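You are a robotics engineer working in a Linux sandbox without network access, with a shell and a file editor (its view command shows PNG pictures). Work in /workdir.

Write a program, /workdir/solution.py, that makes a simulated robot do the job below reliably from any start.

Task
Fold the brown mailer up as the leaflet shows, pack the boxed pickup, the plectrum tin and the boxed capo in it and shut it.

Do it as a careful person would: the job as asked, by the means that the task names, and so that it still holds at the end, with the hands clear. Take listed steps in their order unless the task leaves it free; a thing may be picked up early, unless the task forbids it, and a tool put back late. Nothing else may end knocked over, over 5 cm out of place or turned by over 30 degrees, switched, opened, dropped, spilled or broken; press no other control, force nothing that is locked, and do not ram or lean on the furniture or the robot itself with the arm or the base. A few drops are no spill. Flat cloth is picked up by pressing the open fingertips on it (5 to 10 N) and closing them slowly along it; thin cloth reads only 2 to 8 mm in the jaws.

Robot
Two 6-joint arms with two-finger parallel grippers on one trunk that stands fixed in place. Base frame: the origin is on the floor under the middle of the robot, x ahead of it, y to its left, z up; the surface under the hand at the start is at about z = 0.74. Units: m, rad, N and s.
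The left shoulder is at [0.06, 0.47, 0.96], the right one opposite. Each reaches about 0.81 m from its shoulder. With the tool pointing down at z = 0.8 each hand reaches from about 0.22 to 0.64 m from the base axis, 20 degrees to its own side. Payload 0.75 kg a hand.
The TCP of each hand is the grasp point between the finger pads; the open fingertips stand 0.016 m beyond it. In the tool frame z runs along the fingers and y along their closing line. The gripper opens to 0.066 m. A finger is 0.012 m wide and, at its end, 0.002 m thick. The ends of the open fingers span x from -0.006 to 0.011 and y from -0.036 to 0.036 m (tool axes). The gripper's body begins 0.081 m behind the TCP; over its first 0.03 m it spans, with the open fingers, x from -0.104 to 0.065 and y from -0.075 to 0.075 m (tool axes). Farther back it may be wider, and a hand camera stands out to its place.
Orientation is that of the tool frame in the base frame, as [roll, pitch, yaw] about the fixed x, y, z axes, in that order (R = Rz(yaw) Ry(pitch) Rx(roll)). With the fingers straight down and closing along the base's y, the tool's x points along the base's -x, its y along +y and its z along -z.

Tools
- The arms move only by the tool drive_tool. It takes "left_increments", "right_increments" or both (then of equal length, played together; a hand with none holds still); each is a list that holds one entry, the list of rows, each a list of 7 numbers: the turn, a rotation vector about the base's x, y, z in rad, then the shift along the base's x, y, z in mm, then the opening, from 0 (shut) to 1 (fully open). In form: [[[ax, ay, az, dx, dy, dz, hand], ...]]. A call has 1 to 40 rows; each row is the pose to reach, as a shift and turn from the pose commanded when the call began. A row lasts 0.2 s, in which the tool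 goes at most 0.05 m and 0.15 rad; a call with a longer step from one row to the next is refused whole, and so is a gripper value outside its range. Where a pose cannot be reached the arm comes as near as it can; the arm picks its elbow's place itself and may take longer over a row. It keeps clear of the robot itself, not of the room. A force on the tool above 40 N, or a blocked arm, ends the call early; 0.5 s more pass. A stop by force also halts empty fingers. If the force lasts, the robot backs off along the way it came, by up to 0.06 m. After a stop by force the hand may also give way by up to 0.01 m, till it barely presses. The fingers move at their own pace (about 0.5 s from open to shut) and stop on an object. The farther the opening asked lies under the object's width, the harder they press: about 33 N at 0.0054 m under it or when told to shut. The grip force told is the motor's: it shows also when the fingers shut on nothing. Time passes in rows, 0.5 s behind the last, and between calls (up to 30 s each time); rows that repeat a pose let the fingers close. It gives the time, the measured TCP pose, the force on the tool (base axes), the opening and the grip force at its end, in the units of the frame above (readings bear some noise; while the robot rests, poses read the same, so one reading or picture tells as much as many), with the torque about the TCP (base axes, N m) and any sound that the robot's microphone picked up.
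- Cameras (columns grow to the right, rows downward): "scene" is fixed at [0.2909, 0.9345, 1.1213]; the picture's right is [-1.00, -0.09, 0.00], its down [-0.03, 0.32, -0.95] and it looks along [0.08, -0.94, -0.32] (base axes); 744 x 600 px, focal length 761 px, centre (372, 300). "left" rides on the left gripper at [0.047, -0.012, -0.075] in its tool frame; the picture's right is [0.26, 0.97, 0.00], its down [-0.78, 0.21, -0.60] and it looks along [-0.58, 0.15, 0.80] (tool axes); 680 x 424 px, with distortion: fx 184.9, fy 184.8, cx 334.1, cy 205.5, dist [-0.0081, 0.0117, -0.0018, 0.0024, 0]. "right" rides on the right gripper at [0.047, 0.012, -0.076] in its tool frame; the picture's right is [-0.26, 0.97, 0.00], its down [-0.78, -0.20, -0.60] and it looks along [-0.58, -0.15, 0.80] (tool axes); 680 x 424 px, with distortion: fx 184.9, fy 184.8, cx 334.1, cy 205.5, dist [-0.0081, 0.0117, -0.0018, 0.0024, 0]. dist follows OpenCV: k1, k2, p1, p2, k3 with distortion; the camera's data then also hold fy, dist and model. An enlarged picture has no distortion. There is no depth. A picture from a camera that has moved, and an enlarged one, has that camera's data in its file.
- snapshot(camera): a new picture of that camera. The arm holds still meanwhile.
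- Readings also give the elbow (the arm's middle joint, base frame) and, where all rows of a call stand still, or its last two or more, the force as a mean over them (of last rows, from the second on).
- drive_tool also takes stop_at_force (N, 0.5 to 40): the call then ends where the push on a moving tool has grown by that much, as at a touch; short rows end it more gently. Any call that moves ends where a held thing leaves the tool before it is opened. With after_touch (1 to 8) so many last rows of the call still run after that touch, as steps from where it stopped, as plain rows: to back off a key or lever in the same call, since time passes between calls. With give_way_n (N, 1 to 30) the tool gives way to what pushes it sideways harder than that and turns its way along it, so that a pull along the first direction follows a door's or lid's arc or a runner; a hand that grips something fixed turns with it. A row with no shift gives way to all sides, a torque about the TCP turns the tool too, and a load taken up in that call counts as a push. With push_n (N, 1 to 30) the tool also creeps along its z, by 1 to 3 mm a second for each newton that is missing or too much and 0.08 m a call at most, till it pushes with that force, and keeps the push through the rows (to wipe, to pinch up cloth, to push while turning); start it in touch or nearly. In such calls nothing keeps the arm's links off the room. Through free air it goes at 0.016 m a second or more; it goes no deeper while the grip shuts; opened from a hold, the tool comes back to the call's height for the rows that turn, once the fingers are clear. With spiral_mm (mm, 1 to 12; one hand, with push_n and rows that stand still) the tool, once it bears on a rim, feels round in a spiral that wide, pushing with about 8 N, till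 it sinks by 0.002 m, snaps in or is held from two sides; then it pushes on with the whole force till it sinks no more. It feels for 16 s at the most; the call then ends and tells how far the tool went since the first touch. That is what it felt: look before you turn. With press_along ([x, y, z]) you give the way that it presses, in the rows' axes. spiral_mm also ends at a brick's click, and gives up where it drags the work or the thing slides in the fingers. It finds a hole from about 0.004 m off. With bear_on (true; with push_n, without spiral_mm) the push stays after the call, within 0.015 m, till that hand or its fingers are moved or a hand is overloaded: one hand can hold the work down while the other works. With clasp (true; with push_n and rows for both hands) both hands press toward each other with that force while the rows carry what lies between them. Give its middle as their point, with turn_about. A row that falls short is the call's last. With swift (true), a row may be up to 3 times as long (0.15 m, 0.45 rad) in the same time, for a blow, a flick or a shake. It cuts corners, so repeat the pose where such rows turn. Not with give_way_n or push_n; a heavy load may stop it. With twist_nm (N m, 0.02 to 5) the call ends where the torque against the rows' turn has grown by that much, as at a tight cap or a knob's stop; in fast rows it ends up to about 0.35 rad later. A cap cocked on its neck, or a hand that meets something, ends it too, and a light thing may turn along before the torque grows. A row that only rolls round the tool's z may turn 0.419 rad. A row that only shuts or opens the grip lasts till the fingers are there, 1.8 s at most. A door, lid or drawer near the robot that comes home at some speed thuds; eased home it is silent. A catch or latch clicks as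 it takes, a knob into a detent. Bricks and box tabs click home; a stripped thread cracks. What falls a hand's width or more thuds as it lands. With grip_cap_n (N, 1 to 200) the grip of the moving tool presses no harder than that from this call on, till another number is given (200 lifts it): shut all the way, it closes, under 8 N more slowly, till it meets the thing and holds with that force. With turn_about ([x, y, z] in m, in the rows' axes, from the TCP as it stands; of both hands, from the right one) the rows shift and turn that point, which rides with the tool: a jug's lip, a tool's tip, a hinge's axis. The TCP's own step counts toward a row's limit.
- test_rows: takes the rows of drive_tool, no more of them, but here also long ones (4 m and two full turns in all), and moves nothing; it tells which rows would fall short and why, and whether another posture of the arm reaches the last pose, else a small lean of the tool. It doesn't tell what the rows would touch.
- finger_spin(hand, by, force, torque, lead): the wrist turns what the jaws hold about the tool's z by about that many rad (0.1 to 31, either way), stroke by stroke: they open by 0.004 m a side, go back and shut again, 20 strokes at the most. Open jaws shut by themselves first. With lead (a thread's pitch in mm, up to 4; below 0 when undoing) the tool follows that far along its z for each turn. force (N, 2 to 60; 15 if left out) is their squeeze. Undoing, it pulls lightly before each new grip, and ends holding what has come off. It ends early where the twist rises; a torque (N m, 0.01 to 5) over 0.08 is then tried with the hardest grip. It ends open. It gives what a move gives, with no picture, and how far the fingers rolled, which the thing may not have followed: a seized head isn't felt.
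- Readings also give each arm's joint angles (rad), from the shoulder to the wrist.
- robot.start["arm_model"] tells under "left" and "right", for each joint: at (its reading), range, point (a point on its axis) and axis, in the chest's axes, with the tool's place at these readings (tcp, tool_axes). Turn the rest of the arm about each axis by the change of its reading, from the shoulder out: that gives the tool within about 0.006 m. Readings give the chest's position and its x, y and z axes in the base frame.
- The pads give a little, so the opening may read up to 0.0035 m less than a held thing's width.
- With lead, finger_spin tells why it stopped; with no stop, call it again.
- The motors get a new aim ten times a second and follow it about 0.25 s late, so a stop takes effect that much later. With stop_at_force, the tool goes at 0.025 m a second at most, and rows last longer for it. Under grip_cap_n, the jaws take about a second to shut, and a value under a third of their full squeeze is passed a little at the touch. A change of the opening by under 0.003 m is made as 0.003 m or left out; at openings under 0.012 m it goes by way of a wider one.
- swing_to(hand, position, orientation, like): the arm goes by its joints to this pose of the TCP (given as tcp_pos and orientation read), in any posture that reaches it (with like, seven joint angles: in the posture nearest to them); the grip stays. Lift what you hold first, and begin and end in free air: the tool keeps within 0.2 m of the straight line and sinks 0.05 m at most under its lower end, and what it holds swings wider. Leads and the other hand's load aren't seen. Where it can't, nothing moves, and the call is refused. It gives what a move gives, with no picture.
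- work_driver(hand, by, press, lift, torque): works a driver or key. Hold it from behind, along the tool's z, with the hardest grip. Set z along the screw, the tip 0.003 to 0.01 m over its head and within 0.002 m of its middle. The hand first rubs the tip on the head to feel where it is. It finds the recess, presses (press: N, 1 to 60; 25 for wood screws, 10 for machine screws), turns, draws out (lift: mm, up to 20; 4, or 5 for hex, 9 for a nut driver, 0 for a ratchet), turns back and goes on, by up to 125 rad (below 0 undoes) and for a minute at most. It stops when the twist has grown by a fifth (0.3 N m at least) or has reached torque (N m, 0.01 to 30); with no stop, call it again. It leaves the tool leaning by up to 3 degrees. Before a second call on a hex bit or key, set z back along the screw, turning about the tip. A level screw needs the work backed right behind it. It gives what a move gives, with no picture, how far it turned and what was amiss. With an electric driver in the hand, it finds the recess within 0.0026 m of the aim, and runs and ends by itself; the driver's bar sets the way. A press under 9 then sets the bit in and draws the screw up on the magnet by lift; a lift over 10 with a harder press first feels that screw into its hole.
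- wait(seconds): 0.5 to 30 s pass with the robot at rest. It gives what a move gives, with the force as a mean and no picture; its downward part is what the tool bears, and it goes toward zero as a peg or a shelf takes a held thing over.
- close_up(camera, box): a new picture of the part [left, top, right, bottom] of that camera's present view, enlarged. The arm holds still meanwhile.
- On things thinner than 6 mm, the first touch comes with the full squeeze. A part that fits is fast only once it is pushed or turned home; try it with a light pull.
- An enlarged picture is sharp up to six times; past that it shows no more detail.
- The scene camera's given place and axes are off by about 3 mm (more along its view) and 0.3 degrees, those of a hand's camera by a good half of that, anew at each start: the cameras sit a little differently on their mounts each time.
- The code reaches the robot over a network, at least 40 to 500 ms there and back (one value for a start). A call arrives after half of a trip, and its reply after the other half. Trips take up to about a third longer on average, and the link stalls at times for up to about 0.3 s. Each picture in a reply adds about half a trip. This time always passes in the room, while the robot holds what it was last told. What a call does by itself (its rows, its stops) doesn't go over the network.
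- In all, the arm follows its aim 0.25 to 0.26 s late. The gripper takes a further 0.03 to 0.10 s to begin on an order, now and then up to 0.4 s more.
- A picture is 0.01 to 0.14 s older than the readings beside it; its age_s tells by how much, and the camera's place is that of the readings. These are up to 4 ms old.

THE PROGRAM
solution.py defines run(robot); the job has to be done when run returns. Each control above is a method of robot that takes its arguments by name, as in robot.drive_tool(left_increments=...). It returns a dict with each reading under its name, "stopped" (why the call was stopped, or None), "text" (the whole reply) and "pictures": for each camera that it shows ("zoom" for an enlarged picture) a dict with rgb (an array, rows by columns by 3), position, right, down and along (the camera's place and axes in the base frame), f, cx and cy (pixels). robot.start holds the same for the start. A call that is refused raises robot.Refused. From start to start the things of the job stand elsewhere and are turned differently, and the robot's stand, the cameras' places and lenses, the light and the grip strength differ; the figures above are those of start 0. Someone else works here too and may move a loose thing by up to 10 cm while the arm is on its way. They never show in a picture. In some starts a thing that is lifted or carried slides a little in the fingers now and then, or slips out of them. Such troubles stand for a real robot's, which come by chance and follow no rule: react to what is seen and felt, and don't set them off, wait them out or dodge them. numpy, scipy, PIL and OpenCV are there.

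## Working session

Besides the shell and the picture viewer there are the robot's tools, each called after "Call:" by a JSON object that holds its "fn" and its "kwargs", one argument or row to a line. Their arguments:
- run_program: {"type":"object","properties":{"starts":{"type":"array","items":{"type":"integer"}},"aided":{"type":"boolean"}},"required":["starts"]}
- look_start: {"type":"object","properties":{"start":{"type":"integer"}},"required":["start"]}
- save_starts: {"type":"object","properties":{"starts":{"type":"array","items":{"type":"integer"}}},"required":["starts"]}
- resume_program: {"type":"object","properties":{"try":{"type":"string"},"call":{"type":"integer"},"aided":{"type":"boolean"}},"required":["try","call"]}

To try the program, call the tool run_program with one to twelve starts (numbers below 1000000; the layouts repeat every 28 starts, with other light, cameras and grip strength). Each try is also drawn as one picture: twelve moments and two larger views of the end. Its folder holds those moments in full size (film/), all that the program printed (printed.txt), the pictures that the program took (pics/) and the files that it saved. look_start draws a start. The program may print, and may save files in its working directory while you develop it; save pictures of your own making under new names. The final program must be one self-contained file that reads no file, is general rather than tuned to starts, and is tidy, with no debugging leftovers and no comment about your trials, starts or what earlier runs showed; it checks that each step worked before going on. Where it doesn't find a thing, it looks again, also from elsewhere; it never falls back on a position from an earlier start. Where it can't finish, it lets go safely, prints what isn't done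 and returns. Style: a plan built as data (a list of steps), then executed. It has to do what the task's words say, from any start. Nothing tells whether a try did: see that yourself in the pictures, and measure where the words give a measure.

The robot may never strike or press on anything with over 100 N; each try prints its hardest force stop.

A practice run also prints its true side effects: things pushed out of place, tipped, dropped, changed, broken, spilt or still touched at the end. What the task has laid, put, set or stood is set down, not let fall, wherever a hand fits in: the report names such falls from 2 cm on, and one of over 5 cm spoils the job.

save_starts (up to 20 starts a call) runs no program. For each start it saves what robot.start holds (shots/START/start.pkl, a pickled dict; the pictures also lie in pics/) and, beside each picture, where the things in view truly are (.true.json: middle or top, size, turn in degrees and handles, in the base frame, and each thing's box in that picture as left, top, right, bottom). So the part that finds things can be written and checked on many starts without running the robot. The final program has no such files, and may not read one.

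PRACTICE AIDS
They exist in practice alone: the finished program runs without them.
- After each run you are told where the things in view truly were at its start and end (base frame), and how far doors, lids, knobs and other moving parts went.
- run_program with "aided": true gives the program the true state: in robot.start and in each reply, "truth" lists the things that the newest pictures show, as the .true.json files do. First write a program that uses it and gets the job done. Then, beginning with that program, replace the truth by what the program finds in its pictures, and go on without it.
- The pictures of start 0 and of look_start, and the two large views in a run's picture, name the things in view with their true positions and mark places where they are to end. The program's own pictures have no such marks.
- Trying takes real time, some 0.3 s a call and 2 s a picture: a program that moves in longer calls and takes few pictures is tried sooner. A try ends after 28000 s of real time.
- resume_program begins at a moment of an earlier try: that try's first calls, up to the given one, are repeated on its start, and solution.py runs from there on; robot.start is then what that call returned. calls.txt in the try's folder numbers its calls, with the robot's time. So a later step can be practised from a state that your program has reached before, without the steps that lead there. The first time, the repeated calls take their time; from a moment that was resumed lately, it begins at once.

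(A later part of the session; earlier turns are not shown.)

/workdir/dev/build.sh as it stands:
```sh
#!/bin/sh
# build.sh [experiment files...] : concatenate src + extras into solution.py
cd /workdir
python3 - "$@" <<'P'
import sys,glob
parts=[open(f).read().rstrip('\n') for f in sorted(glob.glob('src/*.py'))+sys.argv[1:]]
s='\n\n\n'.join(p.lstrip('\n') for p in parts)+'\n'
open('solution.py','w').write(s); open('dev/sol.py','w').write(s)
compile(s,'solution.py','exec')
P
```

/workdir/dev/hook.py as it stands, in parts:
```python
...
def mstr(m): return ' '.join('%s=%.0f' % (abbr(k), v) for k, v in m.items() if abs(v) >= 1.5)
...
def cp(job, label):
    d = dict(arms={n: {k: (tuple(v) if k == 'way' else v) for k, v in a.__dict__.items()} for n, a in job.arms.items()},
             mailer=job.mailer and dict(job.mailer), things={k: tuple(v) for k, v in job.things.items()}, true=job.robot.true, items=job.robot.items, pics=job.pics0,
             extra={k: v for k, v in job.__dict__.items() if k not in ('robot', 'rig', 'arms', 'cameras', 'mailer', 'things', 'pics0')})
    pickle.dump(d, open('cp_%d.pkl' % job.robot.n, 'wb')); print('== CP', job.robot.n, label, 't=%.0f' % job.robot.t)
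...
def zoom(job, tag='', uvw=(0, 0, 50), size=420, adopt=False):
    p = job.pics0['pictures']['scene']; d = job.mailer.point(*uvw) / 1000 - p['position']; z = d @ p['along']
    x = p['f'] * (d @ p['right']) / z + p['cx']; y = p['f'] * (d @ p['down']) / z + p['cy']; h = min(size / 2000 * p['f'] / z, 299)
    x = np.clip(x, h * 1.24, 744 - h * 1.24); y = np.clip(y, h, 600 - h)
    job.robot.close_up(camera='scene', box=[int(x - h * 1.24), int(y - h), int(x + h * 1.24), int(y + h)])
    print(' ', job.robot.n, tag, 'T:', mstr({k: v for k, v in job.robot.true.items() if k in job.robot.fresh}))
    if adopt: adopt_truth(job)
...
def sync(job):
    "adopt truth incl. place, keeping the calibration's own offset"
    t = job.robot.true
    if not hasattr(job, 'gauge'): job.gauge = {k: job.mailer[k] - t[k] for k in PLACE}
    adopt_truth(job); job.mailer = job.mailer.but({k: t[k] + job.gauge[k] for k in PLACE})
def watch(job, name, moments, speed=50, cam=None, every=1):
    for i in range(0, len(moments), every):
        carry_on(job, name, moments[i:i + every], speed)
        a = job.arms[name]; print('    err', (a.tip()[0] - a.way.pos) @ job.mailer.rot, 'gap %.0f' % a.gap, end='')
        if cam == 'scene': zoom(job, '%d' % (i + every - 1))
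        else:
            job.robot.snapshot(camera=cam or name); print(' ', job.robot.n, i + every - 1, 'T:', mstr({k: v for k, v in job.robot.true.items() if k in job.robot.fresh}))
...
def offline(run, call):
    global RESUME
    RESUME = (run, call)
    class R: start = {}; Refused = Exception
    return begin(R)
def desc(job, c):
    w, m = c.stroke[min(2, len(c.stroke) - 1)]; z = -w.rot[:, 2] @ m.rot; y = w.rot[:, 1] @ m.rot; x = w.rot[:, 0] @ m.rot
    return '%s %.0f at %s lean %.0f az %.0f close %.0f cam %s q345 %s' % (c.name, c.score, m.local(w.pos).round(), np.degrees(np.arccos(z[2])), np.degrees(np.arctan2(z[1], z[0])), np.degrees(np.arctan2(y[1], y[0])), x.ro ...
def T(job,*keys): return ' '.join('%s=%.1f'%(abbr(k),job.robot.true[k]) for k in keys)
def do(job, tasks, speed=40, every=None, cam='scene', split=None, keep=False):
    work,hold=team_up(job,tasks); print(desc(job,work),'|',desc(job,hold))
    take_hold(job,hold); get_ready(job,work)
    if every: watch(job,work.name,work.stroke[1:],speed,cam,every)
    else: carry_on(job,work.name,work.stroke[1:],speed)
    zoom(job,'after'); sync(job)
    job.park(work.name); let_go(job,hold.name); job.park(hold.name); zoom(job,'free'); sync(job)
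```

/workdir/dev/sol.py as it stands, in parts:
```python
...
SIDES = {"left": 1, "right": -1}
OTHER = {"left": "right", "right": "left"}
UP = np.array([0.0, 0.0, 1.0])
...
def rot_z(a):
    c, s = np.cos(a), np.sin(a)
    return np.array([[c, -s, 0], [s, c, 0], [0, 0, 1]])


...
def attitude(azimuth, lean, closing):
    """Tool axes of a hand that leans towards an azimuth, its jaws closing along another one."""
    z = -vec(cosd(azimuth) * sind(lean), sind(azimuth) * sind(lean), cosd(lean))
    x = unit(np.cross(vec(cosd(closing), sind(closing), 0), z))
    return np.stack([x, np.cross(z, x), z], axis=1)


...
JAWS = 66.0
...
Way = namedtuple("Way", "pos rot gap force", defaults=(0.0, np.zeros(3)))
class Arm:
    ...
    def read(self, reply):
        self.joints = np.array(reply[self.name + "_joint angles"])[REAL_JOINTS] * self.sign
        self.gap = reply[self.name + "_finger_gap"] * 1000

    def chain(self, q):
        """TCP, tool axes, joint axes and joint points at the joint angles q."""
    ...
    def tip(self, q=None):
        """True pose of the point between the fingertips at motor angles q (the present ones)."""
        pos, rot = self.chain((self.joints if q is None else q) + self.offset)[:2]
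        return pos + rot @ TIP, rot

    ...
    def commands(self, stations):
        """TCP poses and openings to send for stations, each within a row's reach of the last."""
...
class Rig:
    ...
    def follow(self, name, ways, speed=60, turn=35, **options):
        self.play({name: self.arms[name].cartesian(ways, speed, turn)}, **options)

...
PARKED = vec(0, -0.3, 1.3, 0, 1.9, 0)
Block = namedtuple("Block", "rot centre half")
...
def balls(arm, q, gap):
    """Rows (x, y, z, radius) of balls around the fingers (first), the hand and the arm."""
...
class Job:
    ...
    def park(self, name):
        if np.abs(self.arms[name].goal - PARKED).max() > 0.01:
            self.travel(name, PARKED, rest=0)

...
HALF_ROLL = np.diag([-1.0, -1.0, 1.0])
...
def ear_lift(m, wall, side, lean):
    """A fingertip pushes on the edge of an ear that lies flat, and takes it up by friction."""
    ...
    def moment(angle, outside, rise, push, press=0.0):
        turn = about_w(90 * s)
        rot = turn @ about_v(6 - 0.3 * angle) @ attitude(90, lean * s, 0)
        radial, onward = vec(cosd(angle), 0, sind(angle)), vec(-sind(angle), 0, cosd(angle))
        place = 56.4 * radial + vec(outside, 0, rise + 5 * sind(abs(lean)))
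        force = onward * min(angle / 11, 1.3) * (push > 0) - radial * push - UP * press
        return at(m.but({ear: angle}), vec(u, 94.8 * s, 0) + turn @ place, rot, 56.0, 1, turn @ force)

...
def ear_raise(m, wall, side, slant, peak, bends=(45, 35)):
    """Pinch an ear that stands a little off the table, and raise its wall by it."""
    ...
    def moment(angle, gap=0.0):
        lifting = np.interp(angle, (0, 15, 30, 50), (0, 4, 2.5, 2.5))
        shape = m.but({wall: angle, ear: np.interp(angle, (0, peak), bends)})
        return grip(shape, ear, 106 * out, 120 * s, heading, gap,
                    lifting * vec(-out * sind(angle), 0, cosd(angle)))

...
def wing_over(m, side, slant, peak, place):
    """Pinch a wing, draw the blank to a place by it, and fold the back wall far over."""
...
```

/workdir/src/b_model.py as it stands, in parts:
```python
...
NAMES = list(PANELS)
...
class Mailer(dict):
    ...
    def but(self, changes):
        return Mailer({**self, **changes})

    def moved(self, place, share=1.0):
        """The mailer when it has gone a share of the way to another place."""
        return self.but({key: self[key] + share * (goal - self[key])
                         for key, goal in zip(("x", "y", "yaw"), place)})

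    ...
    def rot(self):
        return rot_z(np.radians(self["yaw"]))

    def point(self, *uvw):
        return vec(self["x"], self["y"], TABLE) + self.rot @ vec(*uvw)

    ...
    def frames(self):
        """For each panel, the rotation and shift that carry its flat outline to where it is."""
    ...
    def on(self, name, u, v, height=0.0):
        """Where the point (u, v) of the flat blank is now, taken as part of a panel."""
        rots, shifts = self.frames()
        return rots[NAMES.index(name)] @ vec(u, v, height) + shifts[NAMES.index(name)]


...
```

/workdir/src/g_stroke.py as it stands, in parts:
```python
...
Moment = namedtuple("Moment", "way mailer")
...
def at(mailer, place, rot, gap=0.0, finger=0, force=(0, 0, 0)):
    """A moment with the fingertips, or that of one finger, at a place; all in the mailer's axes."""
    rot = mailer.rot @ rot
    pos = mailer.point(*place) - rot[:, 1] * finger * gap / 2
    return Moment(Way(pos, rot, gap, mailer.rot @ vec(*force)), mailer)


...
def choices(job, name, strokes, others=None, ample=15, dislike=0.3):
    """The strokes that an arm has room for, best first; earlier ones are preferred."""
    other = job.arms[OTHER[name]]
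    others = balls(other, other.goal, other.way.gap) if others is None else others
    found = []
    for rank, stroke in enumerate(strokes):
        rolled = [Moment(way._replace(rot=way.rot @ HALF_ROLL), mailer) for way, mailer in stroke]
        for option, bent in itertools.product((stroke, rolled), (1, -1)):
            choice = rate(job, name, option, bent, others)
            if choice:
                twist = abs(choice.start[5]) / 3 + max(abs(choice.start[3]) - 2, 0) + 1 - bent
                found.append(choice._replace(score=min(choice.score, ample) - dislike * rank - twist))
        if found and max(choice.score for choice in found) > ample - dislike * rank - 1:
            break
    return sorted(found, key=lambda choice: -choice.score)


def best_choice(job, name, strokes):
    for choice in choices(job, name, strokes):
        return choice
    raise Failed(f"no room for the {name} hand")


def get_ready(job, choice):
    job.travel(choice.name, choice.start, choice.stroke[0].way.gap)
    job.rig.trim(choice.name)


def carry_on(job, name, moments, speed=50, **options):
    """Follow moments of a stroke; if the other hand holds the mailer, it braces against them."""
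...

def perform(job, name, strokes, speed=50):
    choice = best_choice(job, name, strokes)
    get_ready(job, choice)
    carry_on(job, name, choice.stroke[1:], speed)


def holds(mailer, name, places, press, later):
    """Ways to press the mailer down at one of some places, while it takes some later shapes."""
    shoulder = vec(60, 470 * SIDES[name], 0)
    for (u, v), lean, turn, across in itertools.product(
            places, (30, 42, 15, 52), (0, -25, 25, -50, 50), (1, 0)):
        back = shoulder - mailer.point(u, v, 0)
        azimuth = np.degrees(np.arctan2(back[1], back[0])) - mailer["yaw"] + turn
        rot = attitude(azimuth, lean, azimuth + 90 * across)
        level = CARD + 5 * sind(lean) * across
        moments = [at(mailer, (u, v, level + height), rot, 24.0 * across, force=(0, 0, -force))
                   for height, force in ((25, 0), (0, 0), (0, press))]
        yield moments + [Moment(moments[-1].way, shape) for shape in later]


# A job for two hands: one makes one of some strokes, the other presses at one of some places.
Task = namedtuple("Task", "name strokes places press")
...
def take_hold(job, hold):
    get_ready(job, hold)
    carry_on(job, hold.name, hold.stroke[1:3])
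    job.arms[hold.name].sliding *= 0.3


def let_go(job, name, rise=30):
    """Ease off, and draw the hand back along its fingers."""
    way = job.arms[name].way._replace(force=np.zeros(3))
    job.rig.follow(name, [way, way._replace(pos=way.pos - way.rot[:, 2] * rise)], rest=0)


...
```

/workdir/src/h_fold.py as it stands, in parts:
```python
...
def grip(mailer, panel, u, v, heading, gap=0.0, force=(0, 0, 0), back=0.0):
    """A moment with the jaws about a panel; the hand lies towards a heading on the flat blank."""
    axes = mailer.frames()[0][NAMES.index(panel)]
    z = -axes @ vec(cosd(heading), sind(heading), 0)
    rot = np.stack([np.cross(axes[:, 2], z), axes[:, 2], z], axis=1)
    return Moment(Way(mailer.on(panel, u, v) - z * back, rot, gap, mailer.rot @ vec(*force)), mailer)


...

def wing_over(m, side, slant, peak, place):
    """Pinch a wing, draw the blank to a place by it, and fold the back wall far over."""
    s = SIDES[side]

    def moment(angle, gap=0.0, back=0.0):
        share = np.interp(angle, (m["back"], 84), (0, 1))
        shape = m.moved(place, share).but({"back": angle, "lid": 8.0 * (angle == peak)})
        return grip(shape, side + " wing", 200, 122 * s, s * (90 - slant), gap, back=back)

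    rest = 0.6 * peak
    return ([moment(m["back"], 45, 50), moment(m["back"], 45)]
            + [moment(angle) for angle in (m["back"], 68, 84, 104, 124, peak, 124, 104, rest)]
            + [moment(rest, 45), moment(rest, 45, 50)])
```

```bash
cd /workdir; python3 - <<'P'
s=open('/workdir/src/g_stroke.py').read()
a=s.index('# A job for two hands'); b=s.index('def let_go')
s=s[:a]+'''def take_hold(job, name, places, press, later=()):
    perform(job, name, holds(job.mailer, name, places, press, later), 2 + 1)
    job.arms[name].sliding *= 0.3


'''.replace('2 + 1','upto=3')+s[b:]
s=s.replace('''def perform(job, name, strokes, speed=50):
    choice = best_choice(job, name, strokes)
    get_ready(job, choice)
    carry_on(job, name, choice.stroke[1:], speed)
''','''def perform(job, name, strokes, speed=50, upto=None):
    """Make the best of some strokes, or its first moments; returns the moments that are left."""
    choice = best_choice(job, name, strokes)
    get_ready(job, choice)
    carry_on(job, name, choice.stroke[1:upto], speed)
    return choice.stroke[upto:] if upto else []
''')
s=s.replace("+ 1 - bent\n","+ 3 * (1 - bent)\n")
s=s.replace('''        moments = [at(mailer, (u, v, level + height), rot, 24.0 * across, force=(0, 0, -force))
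                   for height, force in ((25, 0), (0, 0), (0, press))]
        yield moments + [Moment(moments[-1].way, shape) for shape in later]''','''        moments = [at(mailer, (u, v, level + height), rot, 24.0 * across, force=(0, 0, -force))
                   for height, force in ((25, 0), (0, 0), (0, press))]
        yield moments + [Moment(moments[-1].way, mailer.but(changes)) for changes in later]''')
open('/workdir/src/g_stroke.py','w').write(s)
s=open('/workdir/dev/hook.py').read()
s=s[:s.index('def do(job')]+'''def go(job, name, strokes, speed=50, upto=None, every=None, cam='scene'):
    c=best_choice(job,name,strokes); print(desc(job,c)); get_ready(job,c)
    if every: watch(job,name,c.stroke[1:upto],speed,cam,every)
    else: carry_on(job,name,c.stroke[1:upto],speed)
    return c.stroke[upto:]
def things(job):
    for k,n in (('order board','board'),('boxed pickup','pickup'),('plectrum tin','tin'),('boxed capo','capo')):
        t=job.robot.items.get(k)
        if t: job.things[n]=Block(rot_z(np.radians(t['yaw'])),np.array(t['centre'])*1000,np.array(t['size'])*500)
def sc(job,name,st,others=None): return ' '.join('%.0f%s'%(x.score,'+-'[int(x.start[4]<0)]) for x in choices(job,name,[st],others,ample=30)) or '.'
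'''
open('/workdir/dev/hook.py','w').write(s)
P
cat > dev/x.py <<'P'
RESUME = ('044_start2',54)
def experiment(job):
    take_hold(job,'right',[(45,0),(45,-30)],15,[{'back':55}])
    rest=go(job,'left',[ear_lift(job.mailer,'back','left',l) for l in (0,10,-10)],40,upto=4)
    carry_on(job,'left',rest[:1],40); carry_on(job,'left',rest[1:6],25); zoom(job,'peak'); carry_on(job,'left',rest[6:],40); zoom(job,'ear'); sync(job); cp(job,'ear up')
    if job.mailer['left back ear']<12: return
    go(job,'left',[ear_raise(job.mailer,'back','left',sl,55) for sl in (20,10,0,30)],40,every=1); cp(job,'raised')
    let_go(job,'right')
    rest=go(job,'right',[wing_over(job.mailer,'right',sl,142,(400,100,a)) for a in (0,6) for sl in (20,30,10)],40,upto=3); zoom(job,'wing'); cp(job,'wing')
P
sh dev/build.sh dev/hook.py dev/x.py
```

```text
(no output)
```

Call:
{"fn": "resume_program", "kwargs": {
  "try": "044_start2",
  "call": 54,
  "aided": true
}}

```text
start 2: the program ran to its end; ended at 158 s after 3 calls; force stops 0; side effects: wj order board was pushed out of place; wj box is still touched; picture: runs/045_start2/film.png
truly, at the start (base frame, m): brown mailer middle [0.307, 0.152, 0.741], turned -79.0 degrees; boxed pickup middle [0.437, -0.263, 0.758], turned -101.0 degrees; brown mailer inside top [0.311, 0.153, 0.743], turned -79.0 degrees; plectrum tin middle [0.358, -0.243, 0.756], turned -110.0 degrees; boxed capo middle [0.282, -0.224, 0.756], turned -99.0 degrees; brown mailer back wall middle [0.402, 0.17, 0.741], turned to -0.0 degrees (shut 90.0, open 0.0); brown mailer right outer wall middle [0.331, 0.021, 0.741], turned to 0.0 degrees (shut 90.0, open 0.0); brown mailer right back ear middle [0.423, 0.049, 0.741], turned to 0.0 degrees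 (shut 90.0, open 0.0); brown mailer right wall top middle [0.338, -0.018, 0.741], turned to 0.0 degrees (shut 90.0, open 0.0); brown mailer front wall middle [0.212, 0.135, 0.741], turned to 0.0 degrees (shut 90.0, open 0.0); brown mailer right front ear middle [0.235, 0.014, 0.741], turned to -0.0 degrees (shut 90.0, open 0.0); brown mailer right inner wall middle [0.345, -0.055, 0.741], turned to 0.0 degrees (shut 90.0, open 0.0); brown mailer lid middle [0.496, 0.188, 0.741], turned to -0.0 degrees (shut 90.0, open 0.0); brown mailer right lid wing middle [0.517, 0.076, 0.741], turned to 0.0 degrees (shut 90.0, open 0.0); brown mailer left outer wall middle [0.282, 0.284, 0.741], turned to 0.0 degrees (shut 90.0, open 0.0); brown mailer left back ear middle [0.378, 0.29, 0.741], turned to 0.0 degrees (shut 90.0, open 0.0)
truly, at the end (base frame, m): brown mailer middle [0.32, 0.103, 0.741], turned -85.0 degrees; boxed pickup middle [0.606, -0.309, 0.754], turned -102.0 degrees; brown mailer inside top [0.324, 0.103, 0.743], turned -85.0 degrees; plectrum tin middle [0.456, -0.271, 0.756], turned -110.0 degrees; boxed capo middle [0.382, -0.253, 0.756], turned -99.0 degrees; brown mailer back wall middle [0.417, 0.111, 0.742], turned to 0.0 degrees (shut 90.0, open 0.0); brown mailer right back ear middle [0.426, -0.011, 0.742], turned to 0.0 degrees (shut 90.0, open 0.0); brown mailer right outer wall middle [0.332, -0.031, 0.742], turned to 0.0 degrees (shut 90.0, open 0.0); brown mailer left back ear middle [0.405, 0.233, 0.742], turned to 0.0 degrees (shut 90.0, open 0.0); brown mailer front wall middle [0.224, 0.094, 0.742], turned to 0.0 degrees (shut 90.0, open 0.0); brown mailer left outer wall middle [0.308, 0.236, 0.742], turned to 0.0 degrees (shut 90.0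, open 0.0); brown mailer lid middle [0.512, 0.12, 0.741], turned to -0.0 degrees (shut 90.0, open 0.0); brown mailer right wall top middle [0.335, -0.069, 0.742], turned to 0.1 degrees (shut 90.0, open 0.0); brown mailer right front ear middle [0.235, -0.028, 0.742], turned to 0.0 degrees (shut 90.0, open 0.0); brown mailer left wall top middle [0.305, 0.275, 0.742], turned to -0.0 degrees (shut 90.0, open 0.0); brown mailer right lid wing middle [0.522, 0.006, 0.742], turned to 0.0 degrees (shut 90.0, open 0.0)
truly, parts that move: brown mailer back wall turns from 90 (shut) to 0 (open) degrees: -0 at the start, -0 to -0 on the way, 0 at the end; brown mailer right outer wall turns from 90 (shut) to 0 (open) degrees: 0 at the start, 0 to 0 on the way, 0 at the end; brown mailer right back ear turns from 90 (shut) to 0 (open) degrees: 0 at the start, 0 to 0 on the way, 0 at the end; brown mailer right wall top turns from 90 (shut) to 0 (open) degrees: 0 at the start, 0 to 0.1 on the way, 0.1 at the end; brown mailer front wall turns from 90 (shut) to 0 (open) degrees: 0 at the start, 0 to 0 on the way, 0 at the end; brown mailer right front ear turns from 90 (shut) to 0 (open) degrees: -0 at the start, -0 to -0 on the way, 0 at the end; brown mailer right inner wall turns from 90 (shut) to 0 (open) degrees: 0 at the start, 0 to 0 on the way, -0 at the end; brown mailer lid turns from 90 (shut) to 0 (open) degrees: -0 at the start, -0 to -0 on the way, -0 at the end
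Traceback (most recent call last):
  File "solution.py", line 1124, in run
    try: experiment(job)
         ~~~~~~~~~~^^^^^
  File "solution.py", line 1187, in experiment
    rest=go(job,'left',[ear_lift(job.mailer,'back','left',l) for l in (0,10,-10)],40,upto=4)
  File "solution.py", line 1173, in go
    c=best_choice(job,name,strokes); print(desc(job,c)); get_ready(job,c)
  File "solution.py", line 885, in best_choice
    raise Failed(f"no room for the {name} hand")
<run_path>.Failed: no room for the left hand
```

```bash
cd /workdir; python3 - <<'P'
s=open('/workdir/src/g_stroke.py').read()
a=s.index('def take_hold'); b=s.index('def let_go')
s=s[:a]+'''def take_hold(job, name, places, press, *tasks):
    """Press the mailer down in a way that leaves room for the other hand's coming strokes."""
    parked = balls(job.arms[name], PARKED, JAWS)
    works = [best_choice(job, OTHER[name], strokes, parked) for strokes in tasks]
    shapes = [moment.mailer for work in works for moment in work.stroke[::-3]]
    hold = best_choice(job, name, holds(job.mailer, name, places, press, shapes),
                       np.concatenate([work.swept for work in works]), 8, 0.03)
    get_ready(job, hold)
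    carry_on(job, name, hold.stroke[1:3])
    job.arms[name].sliding *= 0.3


'''+s[b:]
s=s.replace('''def best_choice(job, name, strokes):
    for choice in choices(job, name, strokes):''','''def best_choice(job, name, strokes, *wishes):
    for choice in choices(job, name, strokes, *wishes):''')
s=s.replace("Moment(moments[-1].way, mailer.but(changes)) for changes in later]","Moment(moments[-1].way, shape) for shape in later]")
open('/workdir/src/g_stroke.py','w').write(s)
s=open('/workdir/dev/hook.py').read()
s+='''DRY = False
def dry():
    "run the experiment without physics"
    global DRY, zoom, sync, cp, hz, watch
    DRY = True; job = offline(*RESUME); t = [0]
    def play(stations, rest=1, **o):
        t[0] += .2 * (max(len(job.arms[n].commands(p)) for n, p in stations.items()) + rest) + .8
        for n in stations: job.arms[n].joints = job.arms[n].goal
    def swing(n, q): a = job.arms[n]; a.joints = a.goal = q; a.way = Way(*a.tip(q), a.way.gap); a.sent = a.chain(q)[:2]
    job.rig.play = play; job.rig.swing = swing; job.robot.wait = job.robot.snapshot = lambda **k: None
    zoom = sync = hz = lambda *a, **k: None
    cp = lambda job, label: print('== %s t=%.0f %s' % (label, t[0], mstr(job.mailer)))
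    watch = lambda job, name, moments, speed=50, *a: carry_on(job, name, moments, speed)
    c0 = time.time()
    try: experiment(job)
    except Exception: print(traceback.format_exc()[-700:])
    print('cpu %.0f s, robot %.0f s' % (time.time() - c0, t[0])); return job
_best = best_choice
def best_choice(job, name, strokes, *w):
    c = _best(job, name, strokes, *w); print('  *' if len(w) == 1 else ' ', desc(job, c)); return c
'''
s=s.replace("c=best_choice(job,name,strokes); print(desc(job,c)); get_ready(job,c)","c=best_choice(job,name,strokes); get_ready(job,c)")
open('/workdir/dev/hook.py','w').write(s)
P
cat > dev/dry.sh <<'P'
#!/bin/sh
cd /workdir; sh dev/build.sh dev/hook.py dev/x.py && cd dev && python3 -c "import sol; sol.dry()"
P
cat > dev/x.py <<'P'
RESUME = ('044_start2',54)
def experiment(job):
    lifts=[ear_lift(job.mailer,'back','left',l) for l in (0,10,-10)]
    raises=lambda m:[ear_raise(m,'back','left',sl,55) for sl in (20,10,0,30)]
    take_hold(job,'right',[(45,0),(45,-30)],15,lifts,raises(lifts[0][-1].mailer))
    rest=go(job,'left',lifts,40,upto=4)
    carry_on(job,'left',rest[:1],40); carry_on(job,'left',rest[1:6],25); zoom(job,'peak'); carry_on(job,'left',rest[6:],40); zoom(job,'ear'); sync(job); cp(job,'ear up')
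    if job.mailer['left back ear']<12: return
    go(job,'left',raises(job.mailer),40,every=1); cp(job,'raised')
    let_go(job,'right')
    rest=go(job,'right',[wing_over(job.mailer,'right',sl,142,(400,100,a)) for a in (0,6) for sl in (20,30,10)],40,upto=3); zoom(job,'wing'); cp(job,'wing')
P
sh dev/dry.sh
```

```text
  * left 15 at [ 82. 128.   3.] lean 6 az 90 close 90 cam [-1.  0.  0.] q345 [-0.2  0.7 -0.5]
  * left 15 at [106. 109.  19.] lean 48 az 63 close 90 cam [-0.9  0.2  0.2] q345 [-1.   1.1  0.5]
  right 7 at [45.  0.  6.] lean 42 az -147 close -57 cam [0.6 0.4 0.7] q345 [-0.9  0.5 -1.9]
  left 15 at [ 82. 128.   3.] lean 6 az 90 close 90 cam [-1.  0.  0.] q345 [-0.2  0.7 -0.5]
== ear up t=43 LBE=22 x=316 y=106 yaw=5
  left 15 at [106. 109.  19.] lean 48 az 63 close 90 cam [-0.9  0.2  0.2] q345 [-1.   1.1  0.5]
== raised t=58 back=55 LBE=35 x=316 y=106 yaw=5
  right 14 at [ 141. -122.  115.] lean 74 az -78 close 0 cam [0.5 0.3 0.8] q345 [1.4 1.3 1.7]
== wing t=86 back=55 LBE=35 x=316 y=106 yaw=5
cpu 0 s, robot 86 s
```

Call:
{"fn": "resume_program", "kwargs": {
  "try": "044_start2",
  "call": 54,
  "aided": true
}}

```text
start 2: the program ran to its end; ended at 209 s after 33 calls; force stops 0; side effects: wj order board was pushed out of place; wj box right dust is still touched; wj box left back ear is still touched; picture: runs/046_start2/film.png
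truly, at the start (base frame, m): brown mailer middle [0.307, 0.152, 0.741], turned -79.0 degrees; boxed pickup middle [0.437, -0.263, 0.758], turned -101.0 degrees; brown mailer inside top [0.311, 0.153, 0.743], turned -79.0 degrees; plectrum tin middle [0.358, -0.243, 0.756], turned -110.0 degrees; boxed capo middle [0.282, -0.224, 0.756], turned -99.0 degrees; brown mailer back wall middle [0.402, 0.17, 0.741], turned to -0.0 degrees (shut 90.0, open 0.0); brown mailer right outer wall middle [0.331, 0.021, 0.741], turned to 0.0 degrees (shut 90.0, open 0.0); brown mailer right back ear middle [0.423, 0.049, 0.741], turned to 0.0 degrees (shut 90.0, open 0.0); brown mailer right wall top middle [0.338, -0.018, 0.741], turned to 0.0 degrees (shut 90.0, open 0.0); brown mailer front wall middle [0.212, 0.135, 0.741], turned to 0.0 degrees (shut 90.0, open 0.0); brown mailer right front ear middle [0.235, 0.014, 0.741], turned to -0.0 degrees (shut 90.0, open 0.0); brown mailer right inner wall middle [0.345, -0.055, 0.741], turned to 0.0 degrees (shut 90.0, open 0.0); brown mailer lid middle [0.496, 0.188, 0.741], turned to -0.0 degrees (shut 90.0, open 0.0); brown mailer right lid wing middle [0.517, 0.076, 0.741], turned to 0.0 degrees (shut 90.0, open 0.0); brown mailer left outer wall middle [0.282, 0.284, 0.741], turned to 0.0 degrees (shut 90.0, open 0.0); brown mailer left back ear middle [0.378, 0.29, 0.741], turned to 0.0 degrees (shut 90.0, open 0.0)
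truly, at the end (base frame, m): brown mailer middle [0.317, 0.096, 0.744], turned -84.0 degrees; boxed pickup middle [0.606, -0.309, 0.754], turned -102.0 degrees; plectrum tin middle [0.456, -0.271, 0.756], turned -110.0 degrees; boxed capo middle [0.382, -0.253, 0.756], turned -99.0 degrees; brown mailer left back ear middle [0.375, 0.22, 0.783], turned to 32.5 degrees (shut 90.0, open 0.0); brown mailer right lid wing middle [0.465, -0.005, 0.852], turned to 1.6 degrees (shut 90.0, open 0.0); brown mailer left lid wing middle [0.444, 0.221, 0.853], turned to 0.0 degrees (shut 90.0, open 0.0); brown mailer left outer wall middle [0.304, 0.229, 0.745], turned to 0.0 degrees (shut 90.0, open 0.0); brown mailer left wall top middle [0.3, 0.268, 0.745], turned to -0.0 degrees (shut 90.0, open 0.0); brown mailer right back ear middle [0.41, -0.019, 0.773], turned to 0.0 degrees (shut 90.0, open 0.0); brown mailer left inner wall middle [0.296, 0.306, 0.745], turned to -0.0 degrees (shut 90.0, open 0.0); brown mailer back wall middle [0.399, 0.103, 0.775], turned to 52.5 degrees (shut 90.0, open 0.0); brown mailer lid middle [0.455, 0.108, 0.852], turned to -0.2 degrees (shut 90.0, open 0.0); brown mailer tuck flap middle [0.508, 0.113, 0.926], turned to -0.0 degrees (shut 90.0, open 0.0); brown mailer left front ear middle [0.21, 0.209, 0.743], turned to 0.0 degrees (shut 90.0, open 0.0); brown mailer right outer wall middle [0.33, -0.038, 0.743], turned to 0.4 degrees (shut 90.0, open 0.0)
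truly, parts that move: brown mailer back wall turns from 90 (shut) to 0 (open) degrees: -0 at the start, -0 to 54.6 on the way, 52.5 at the end; brown mailer right outer wall turns from 90 (shut) to 0 (open) degrees: 0 at the start, 0 to 0.4 on the way, 0.4 at the end; brown mailer right back ear turns from 90 (shut) to 0 (open) degrees: 0 at the start, 0 to 0 on the way, 0 at the end; brown mailer right wall top turns from 90 (shut) to 0 (open) degrees: 0 at the start, 0 to 0.1 on the way, 0.1 at the end; brown mailer front wall turns from 90 (shut) to 0 (open) degrees: 0 at the start, 0 to 1.8 on the way, 1.8 at the end; brown mailer right front ear turns from 90 (shut) to 0 (open) degrees: -0 at the start, -0 to -0 on the way, 0 at the end; brown mailer right inner wall turns from 90 (shut) to 0 (open) degrees: 0 at the start, 0 to 0 on the way, 0 at the end; brown mailer lid turns from 90 (shut) to 0 (open) degrees: -0 at the start, -0.3 to -0 on the way, -0.2 at the end
  * left 15 at [ 82. 128.   3.] lean 6 az 90 close 90 cam [-1.  0.  0.] q345 [-0.2  0.7 -0.5]
  * left 15 at [106. 109.  19.] lean 48 az 63 close 90 cam [-0.9  0.2  0.2] q345 [-1.   1.1  0.5]
  right 7 at [45.  0.  6.] lean 42 az -147 close -57 cam [0.6 0.4 0.7] q345 [-0.9  0.5 -1.9]
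  left 15 at [ 82. 128.   3.] lean 6 az 90 close 90 cam [-1.  0.  0.] q345 [-0.2  0.7 -0.5]
  63 peak T: x=321 y=102 yaw=4 LBE=45
  65 ear T: x=321 y=102 yaw=4 LBE=20
== CP 65 ear up t=175
  left 15 at [106. 109.  19.] lean 48 az 63 close 90 cam [-0.9  0.2  0.2] q345 [-1.   1.2  0.5]
    err [-1.   0.1 -0.8] gap 34  69 0 T: x=321 y=102 yaw=4 LBE=20
    err [-1.3  0.4 -1.4] gap 34  71 1 T: x=321 y=102 yaw=4 LBE=29
    err [-1.2 -2.2 -2.5] gap 2  73 2 T: x=321 y=102 yaw=4 LBE=46
    err [-2.5 -0.6 -3.6] gap 2  75 3 T: x=320 y=102 yaw=4 back=14 LBE=43
    err [-3.5 -0.5 -4. ] gap 2  77 4 T: x=319 y=102 yaw=4 back=27 LBE=40
    err [-2.  -0.6 -4.2] gap 2  79 5 T: x=319 y=102 yaw=4 back=41 LBE=38
    err [-1.5 -0.3 -4.5] gap 2  81 6 T: x=319 y=102 yaw=4 back=55 LBE=35
== CP 81 raised t=190
  right 14 at [ 141. -122.  115.] lean 74 az -78 close 0 cam [0.5 0.3 0.8] q345 [1.4 1.3 1.6]
  87 wing T: x=317 y=96 yaw=6 z=3 tilt=2 back=52 RW=2 LBE=32
== CP 87 wing t=209
```

```bash
cd /workdir
cat >> src/h_fold.py <<'P'


def ear_in(m, wall, side, peak, azimuths, lean, height, standoff):
    """Shut fingers push an ear round the end of its standing wall, and beyond its place."""
    s, ear, out = SIDES[side], f"{side} {wall} ear", 1 if wall == "back" else -1

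    def moment(angle, spare=0.0, reach=44.0, rise=0.0, load=0.0):
        shape = m.but({ear: angle})
        azimuth = s * np.interp(angle, (0, peak), azimuths) + m["yaw"]
        pos = shape.on(ear, out * (61.5 + height), s * (94.8 + reach), -standoff - spare)
        onward = shape.frames()[0][NAMES.index(ear)][:, 2]
        return Moment(Way(pos + UP * rise, attitude(azimuth, lean, azimuth + 90), 0.0,
                          onward * load), shape)

    rest = 0.6 * peak
    return ([moment(0, 8, 85, 25), moment(0, 8, 80), moment(0, 5)]
            + [moment(angle, load=1.3) for angle in np.linspace(15, peak, 7)]
            + [moment(angle, load=0.5) for angle in np.linspace(peak, rest, 4)[1:]]
            + [moment(rest, 14), moment(rest, 40, rise=35)])


def wall_top(m, side, v, slant, press):
    """Pinch the front wall from its top edge, set it upright and press it on the table."""
    s = SIDES[side]

    def moment(angle, gap=0.0, back=0.0, force=0.0):
        return grip(m.but({"front": angle}), "front", -100, v, s * (180 - slant), gap,
                    (0, 0, -force), back)

    return ([moment(m["front"], 45, 62), moment(m["front"], 45), moment(m["front"])]
            + [moment(angle) for angle in np.linspace(m["front"], 90, 3)[1:]]
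            + [moment(90, force=press)])


def release(job, name, gap=36.0, back=50.0):
    """Open the jaws, and draw the hand back along its fingers."""
    way = job.arms[name].way._replace(force=np.zeros(3))
    opened = way._replace(gap=gap)
    job.rig.follow(name, [way, opened, opened._replace(pos=way.pos - way.rot[:, 2] * back)], rest=0)
P
cat > dev/x.py <<'P'
RESUME = ('046_start2',87)
def experiment(job):
    release(job,'left'); job.park('left'); job.mailer=job.mailer.but({'left back ear':22})
    st=wing_over(job.mailer,'right',20,142,(400,100,0))
    if job.arms['right'].way.rot[:,0]@st[2].way.rot[:,0]<0: st=[Moment(w._replace(rot=w.rot@HALF_ROLL),m) for w,m in st]
    watch(job,'right',st[3:8],50,'scene',2); job.robot.wait(seconds=30); zoom(job,'held')
    carry_on(job,'right',st[8:11]); zoom(job,'back'); carry_on(job,'right',st[11:]); job.park('right'); zoom(job,'free'); sync(job); cp(job,'back wall')
    for side in SIDES:
        s=SIDES[side]
        ears=[ear_in(job.mailer,'back',side,135,az,lean,h,6) for lean,h in ((50,12),(56,18)) for az in ((100,120),(85,120),(115,125),(115,135),(100,135))]
        take_hold(job,OTHER[side],[(-25,-20*s),(-25,-50*s)],15,ears)
        rest=go(job,side,ears,50,upto=10,every=2); job.robot.wait(seconds=30); carry_on(job,side,rest); zoom(job,'ear'); job.park(side); let_go(job,OTHER[side]); job.park(OTHER[side]); zoom(job,'free'); sync(job); cp(job,'ear')
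P
sh dev/dry.sh
```

```text
== back wall t=31 back=85 LBE=22 x=400 y=100
  * left 9 at [ 74. 139.  18.] lean 56 az 100 close 10 cam [-0.1  0.6 -0.8] q345 [-1.5  1.   2.5]
  right 8 at [-25. -20.   5.] lean 30 az -120 close 150 cam [-0.4 -0.8 -0.5] q345 [ 0.   0.5 -0. ]
  left 9 at [ 74. 139.  18.] lean 56 az 100 close 10 cam [-0.1  0.6 -0.8] q345 [-1.5  1.   2.5]
== ear t=99 back=85 LBE=81 x=400 y=100
  * right 7 at [  74. -139.   18.] lean 56 az -100 close 170 cam [-0.1 -0.6 -0.8] q345 [ 1.6  0.7 -2.3]
  left 7 at [-25.  20.   5.] lean 30 az -178 close -88 cam [0.9 0.  0.5] q345 [0.8 0.6 1.4]
  right 7 at [  74. -139.   18.] lean 56 az -100 close 170 cam [-0.1 -0.6 -0.8] q345 [ 1.6  0.7 -2.3]
== ear t=171 back=85 LBE=81 RBE=81 x=400 y=100
cpu 2 s, robot 171 s
```

Call:
{"fn": "resume_program", "kwargs": {
  "try": "046_start2",
  "call": 87,
  "aided": true
}}

```text
start 2: the program ran to its end; ended at 424 s after 60 calls; force stops 0; side effects: wj order board was pushed out of place; picture: runs/047_start2/film.png
truly, at the start (base frame, m): brown mailer middle [0.307, 0.152, 0.741], turned -79.0 degrees; boxed pickup middle [0.437, -0.263, 0.758], turned -101.0 degrees; brown mailer inside top [0.311, 0.153, 0.743], turned -79.0 degrees; plectrum tin middle [0.358, -0.243, 0.756], turned -110.0 degrees; boxed capo middle [0.282, -0.224, 0.756], turned -99.0 degrees; brown mailer back wall middle [0.402, 0.17, 0.741], turned to -0.0 degrees (shut 90.0, open 0.0); brown mailer right outer wall middle [0.331, 0.021, 0.741], turned to 0.0 degrees (shut 90.0, open 0.0); brown mailer right back ear middle [0.423, 0.049, 0.741], turned to 0.0 degrees (shut 90.0, open 0.0); brown mailer right wall top middle [0.338, -0.018, 0.741], turned to 0.0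 degrees (shut 90.0, open 0.0); brown mailer front wall middle [0.212, 0.135, 0.741], turned to 0.0 degrees (shut 90.0, open 0.0); brown mailer right front ear middle [0.235, 0.014, 0.741], turned to -0.0 degrees (shut 90.0, open 0.0); brown mailer right inner wall middle [0.345, -0.055, 0.741], turned to 0.0 degrees (shut 90.0, open 0.0); brown mailer lid middle [0.496, 0.188, 0.741], turned to -0.0 degrees (shut 90.0, open 0.0); brown mailer right lid wing middle [0.517, 0.076, 0.741], turned to 0.0 degrees (shut 90.0, open 0.0); brown mailer left outer wall middle [0.282, 0.284, 0.741], turned to 0.0 degrees (shut 90.0, open 0.0); brown mailer left back ear middle [0.378, 0.29, 0.741], turned to 0.0 degrees (shut 90.0, open 0.0)
truly, at the end (base frame, m): brown mailer middle [0.395, 0.102, 0.741], turned -90.0 degrees; boxed pickup middle [0.606, -0.309, 0.754], turned -102.0 degrees; brown mailer inside top [0.399, 0.102, 0.743], turned -90.0 degrees; plectrum tin middle [0.456, -0.271, 0.756], turned -110.0 degrees; boxed capo middle [0.382, -0.253, 0.756], turned -99.0 degrees
truly, parts that move: brown mailer back wall turns from 90 (shut) to 0 (open) degrees: -0 at the start, -0 to 133.4 on the way, 68.9 at the end; brown mailer right outer wall turns from 90 (shut) to 0 (open) degrees: 0 at the start, 0 to 1.9 on the way, 0.2 at the end; brown mailer right back ear turns from 90 (shut) to 0 (open) degrees: 0 at the start, -5.5 to 130.9 on the way, 77.8 at the end; brown mailer right wall top turns from 90 (shut) to 0 (open) degrees: 0 at the start, 0 to 1.4 on the way, 1 at the end; brown mailer front wall turns from 90 (shut) to 0 (open) degrees: 0 at the start, 0 to 1.8 on the way, 0.6 at the end; brown mailer right front ear turns from 90 (shut) to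 0 (open) degrees: -0 at the start, -0 to 1.4 on the way, 1.2 at the end; brown mailer right inner wall turns from 90 (shut) to 0 (open) degrees: 0 at the start, 0 to 1 on the way, 0.9 at the end; brown mailer lid turns from 90 (shut) to 0 (open) degrees: -0 at the start, -0.3 to 25.2 on the way, 11.6 at the end
    err [-0.7  1.  -0.3] gap 2  91 1 T: x=366 y=87 yaw=5 z=7 tilt=5 back=56 lid=19 RW=5
    err [4.6 0.4 6.6] gap 2  93 3 T: x=369 y=96 yaw=5 back=98 lid=25 RW=5
    err [-2.1  3.2  4.7] gap 2  95 5 T: x=379 y=105 yaw=5 z=3 back=130 lid=22 RW=3
  97 held T: x=379 y=105 yaw=5 z=2 back=133 lid=18 RW=3
  99 back T: x=393 y=104 z=12 tilt=4 back=73 RO=2 lid=12
  102 free T: x=394 y=103
== CP 102 back wall t=270
  * left 13 at [ 76. 139.   9.] lean 50 az 115 close 25 cam [-0.3  0.6 -0.8] q345 [-1.7  0.7  2.5]
  right 8 at [-25. -20.   5.] lean 30 az -118 close 152 cam [-0.4 -0.8 -0.5] q345 [ 0.   0.5 -0. ]
  left 13 at [ 76. 139.   9.] lean 50 az 115 close 25 cam [-0.3  0.6 -0.8] q345 [-1.7  0.7  2.5]
    err [ 2.   8.9 -1.8] gap 0  109 1 T: x=393 y=102 back=70 LBE=11
    err [-1.6 -1.2 -1.4] gap 0  111 3 T: x=393 y=102 back=71 LBE=46
    err [-0.8  0.3 -1.2] gap 0  113 5 T: x=393 y=102 back=72 LBE=74
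    err [0.2 1.7 0.5] gap 0  115 7 T: x=393 y=102 back=72 LBE=111
    err [ 0.5  1.5 -0.3] gap 0  117 9 T: x=393 y=102 back=71 lid=12 LBE=131
  120 ear T: x=393 y=102 back=71 LBE=79
  124 free T: x=394 y=102
== CP 124 ear t=345
  * right 6 at [  78. -139.   15.] lean 56 az -100 close 170 cam [-0.1 -0.6 -0.8] q345 [ 1.7  0.7 -2.3]
  left 7 at [-25.  20.   5.] lean 30 az 82 close 172 cam [-0.1 -0.9  0.5] q345 [-0.9  0.6 -1.3]
  right 6 at [  78. -139.   15.] lean 56 az -100 close 170 cam [-0.1 -0.6 -0.8] q345 [ 1.7  0.7 -2.3]
    err [ 7.  -9.2 -2.9] gap 0  131 1 T: x=395 y=102 back=70 RBE=-6 LBE=79
    err [-2.9  4.8  2.4] gap 0  133 3 T: x=395 y=102 back=69 RBE=46 LBE=79
    err [-2.9  5.2  0.4] gap 0  135 5 T: x=395 y=102 back=71 RBE=79 LBE=79
    err [-2.3  2.8  0.7] gap 0  137 7 T: x=395 y=102 back=71 RBE=112 LBE=79
    err [-0.2  1.3  0.3] gap 0  139 9 T: x=395 y=102 back=69 RBE=129 lid=12 LBE=79
  142 ear T: x=395 y=102 back=69 RBE=78 LBE=79
  147 free T: x=395 y=102
== CP 147 ear t=424
```

```bash
cd /workdir
python3 - <<'P'
s=open('/workdir/src/h_fold.py').read()
a=s.index('def wing_over'); b=s.index('def ear_in')
s=s[:a]+'''def wing_over(m, side, slant, peak, place):
    """Pinch a wing, draw the blank to a place by it, and fold the back wall far over."""
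    s = SIDES[side]

    def moment(shape, angle, lid=0.0, gap=0.0, back=0.0):
        return grip(shape.but({"back": angle, "lid": lid}), side + " wing", 205, 122 * s,
                    s * (90 - slant), gap, back=back)

    def pressing(angle):
        way, shape = moment(there, angle, 9)
        rot = moment(there, 128).way.rot
        return Moment(Way(way.pos + rot[:, 1] * 10 * -np.sign(rot[2, 1]), rot, 22.0), shape)

    there, start = m.moved(place), m["back"]
    beyond = there.moved(there.point(24, 0, 0)[:2])
    return ([moment(m, start, 0, 45, 50), moment(m, start, 0, 45), moment(m, start),
             moment(m, 62), moment(beyond, 62)]
            + [moment(beyond.moved(place, share), angle, lid)
               for share, angle, lid in ((0.3, 80, 4), (0.6, 98, 8), (0.9, 116, 8), (1, 134, 8))]
            + [pressing(136), pressing(peak), pressing(136)]
            + [moment(there, angle, lid) for angle, lid in ((134, 6), (110, 3), (86, 0))]
            + [moment(there, 86, 0, 45), moment(there, 86, 0, 45, 50)])


'''+s[b:]
open('/workdir/src/h_fold.py','w').write(s)
P
cat > dev/x.py <<'P'
RESUME = ('044_start2',54)
def experiment(job):
    lifts=[ear_lift(job.mailer,'back','left',l) for l in (0,10,-10)]
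    raises=lambda m:[ear_raise(m,'back','left',sl,92,(45,b)) for sl in (20,30,10) for b in (35,25)]
    take_hold(job,'right',[(40,0),(40,-30),(25,-30)],15,lifts,raises(lifts[0][-1].mailer))
    rest=go(job,'left',lifts,40,upto=4)
    carry_on(job,'left',rest[:1],40); carry_on(job,'left',rest[1:6],25); carry_on(job,'left',rest[6:],40); zoom(job,'ear'); sync(job)
    if job.mailer['left back ear']<12: return
    go(job,'left',raises(job.mailer),40); zoom(job,'raised')
    let_go(job,'right')
    rest=go(job,'right',[wing_over(job.mailer,'right',sl,155,(400,100,a)) for a in (0,6) for sl in (20,30,10)],40,upto=3); zoom(job,'wing')
    release(job,'left'); job.park('left'); cp(job,'wing')
    watch(job,'right',rest[:8],50,'scene',2); job.robot.wait(seconds=30); zoom(job,'held')
    carry_on(job,'right',rest[8:12]); zoom(job,'back'); carry_on(job,'right',rest[12:]); zoom(job,'free'); job.park('right'); sync(job); cp(job,'back wall')
    for side in SIDES:
        s=SIDES[side]
        ears=[ear_in(job.mailer,'back',side,135,az,lean,h,6) for lean,h in ((50,12),(56,18)) for az in ((100,120),(85,120),(115,125),(115,135),(100,135))]
        take_hold(job,OTHER[side],[(-25,-20*s),(-25,-50*s)],15,ears)
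        rest=go(job,side,ears,50,upto=10); job.robot.wait(seconds=30); carry_on(job,side,rest); zoom(job,'ear'); job.park(side); let_go(job,OTHER[side]); job.park(OTHER[side]); sync(job); cp(job,'ear')
    lifts=[ear_lift(job.mailer,'front','left',l) for l in (0,10,-10)]
    raises=lambda m:[ear_raise(m,'front','left',sl,65,(45,b)) for sl in (20,30,10) for b in (35,25)]
    take_hold(job,'right',[(-45,0),(-45,-30),(-45,20)],15,lifts,raises(lifts[0][-1].mailer))
    rest=go(job,'left',lifts,40,upto=4)
    carry_on(job,'left',rest[:1],40); carry_on(job,'left',rest[1:6],25); carry_on(job,'left',rest[6:],40); zoom(job,'ear'); sync(job)
    if job.mailer['left front ear']<12: return
    go(job,'left',raises(job.mailer),40); zoom(job,'raised'); cp(job,'front raised')
    let_go(job,'right')
    rest=go(job,'right',[wall_top(job.mailer,'right',v,sl,8) for v in (-30,-50) for sl in (25,35,15)],40,upto=3); zoom(job,'top')
    release(job,'left'); job.park('left'); carry_on(job,'right',rest); zoom(job,'upright'); cp(job,'front held')
P
sh dev/dry.sh
```

```text
  * left 15 at [ 82. 128.   3.] lean 6 az 90 close 90 cam [-1.  0.  0.] q345 [-0.2  0.7 -0.5]
  * left 7 at [106. 109.  19.] lean 48 az 63 close 90 cam [-0.9  0.2  0.2] q345 [ 2.1 -1.2 -2.6]
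  right 7 at [40.  0.  6.] lean 42 az -147 close -57 cam [0.6 0.4 0.7] q345 [-0.9  0.5 -1.9]
  left 15 at [ 82. 128.   3.] lean 6 az 90 close 90 cam [-1.  0.  0.] q345 [-0.2  0.7 -0.5]
  left 7 at [106. 109.  19.] lean 48 az 63 close 90 cam [-0.9  0.2  0.2] q345 [ 2.1 -1.2 -2.6]
  right -4 at [  56. -122.  145.] lean 80 az -90 close -180 cam [ 0.  -0.2 -1. ] q345 [-1.3 -1.2  0.6]
; get_ready(job,c)
                                     ~~~~~~~~~^^^^^^^
  File "/workdir/dev/sol.py", line 889, in get_ready
    job.travel(choice.name, choice.start, choice.stroke[0].way.gap)
    ~~~~~~~~~~^^^^^^^^^^^^^^^^^^^^^^^^^^^^^^^^^^^^^^^^^^^^^^^^^^^^^
  File "/workdir/dev/sol.py", line 739, in travel
    route = self.room(name).route(arm.goal, q, max(gap, arm.way.gap))
  File "/workdir/dev/sol.py", line 692, in route
    return self.route(start, near, gap) + [far] + self.route(far, goal, gap)
           ~~~~~~~~~~^^^^^^^^^^^^^^^^^^
  File "/workdir/dev/sol.py", line 711, in route
    raise Failed(f"no free way for the {self.arm.name} arm")
sol.Failed: no free way for the right arm

cpu 3 s, robot 75 s
```

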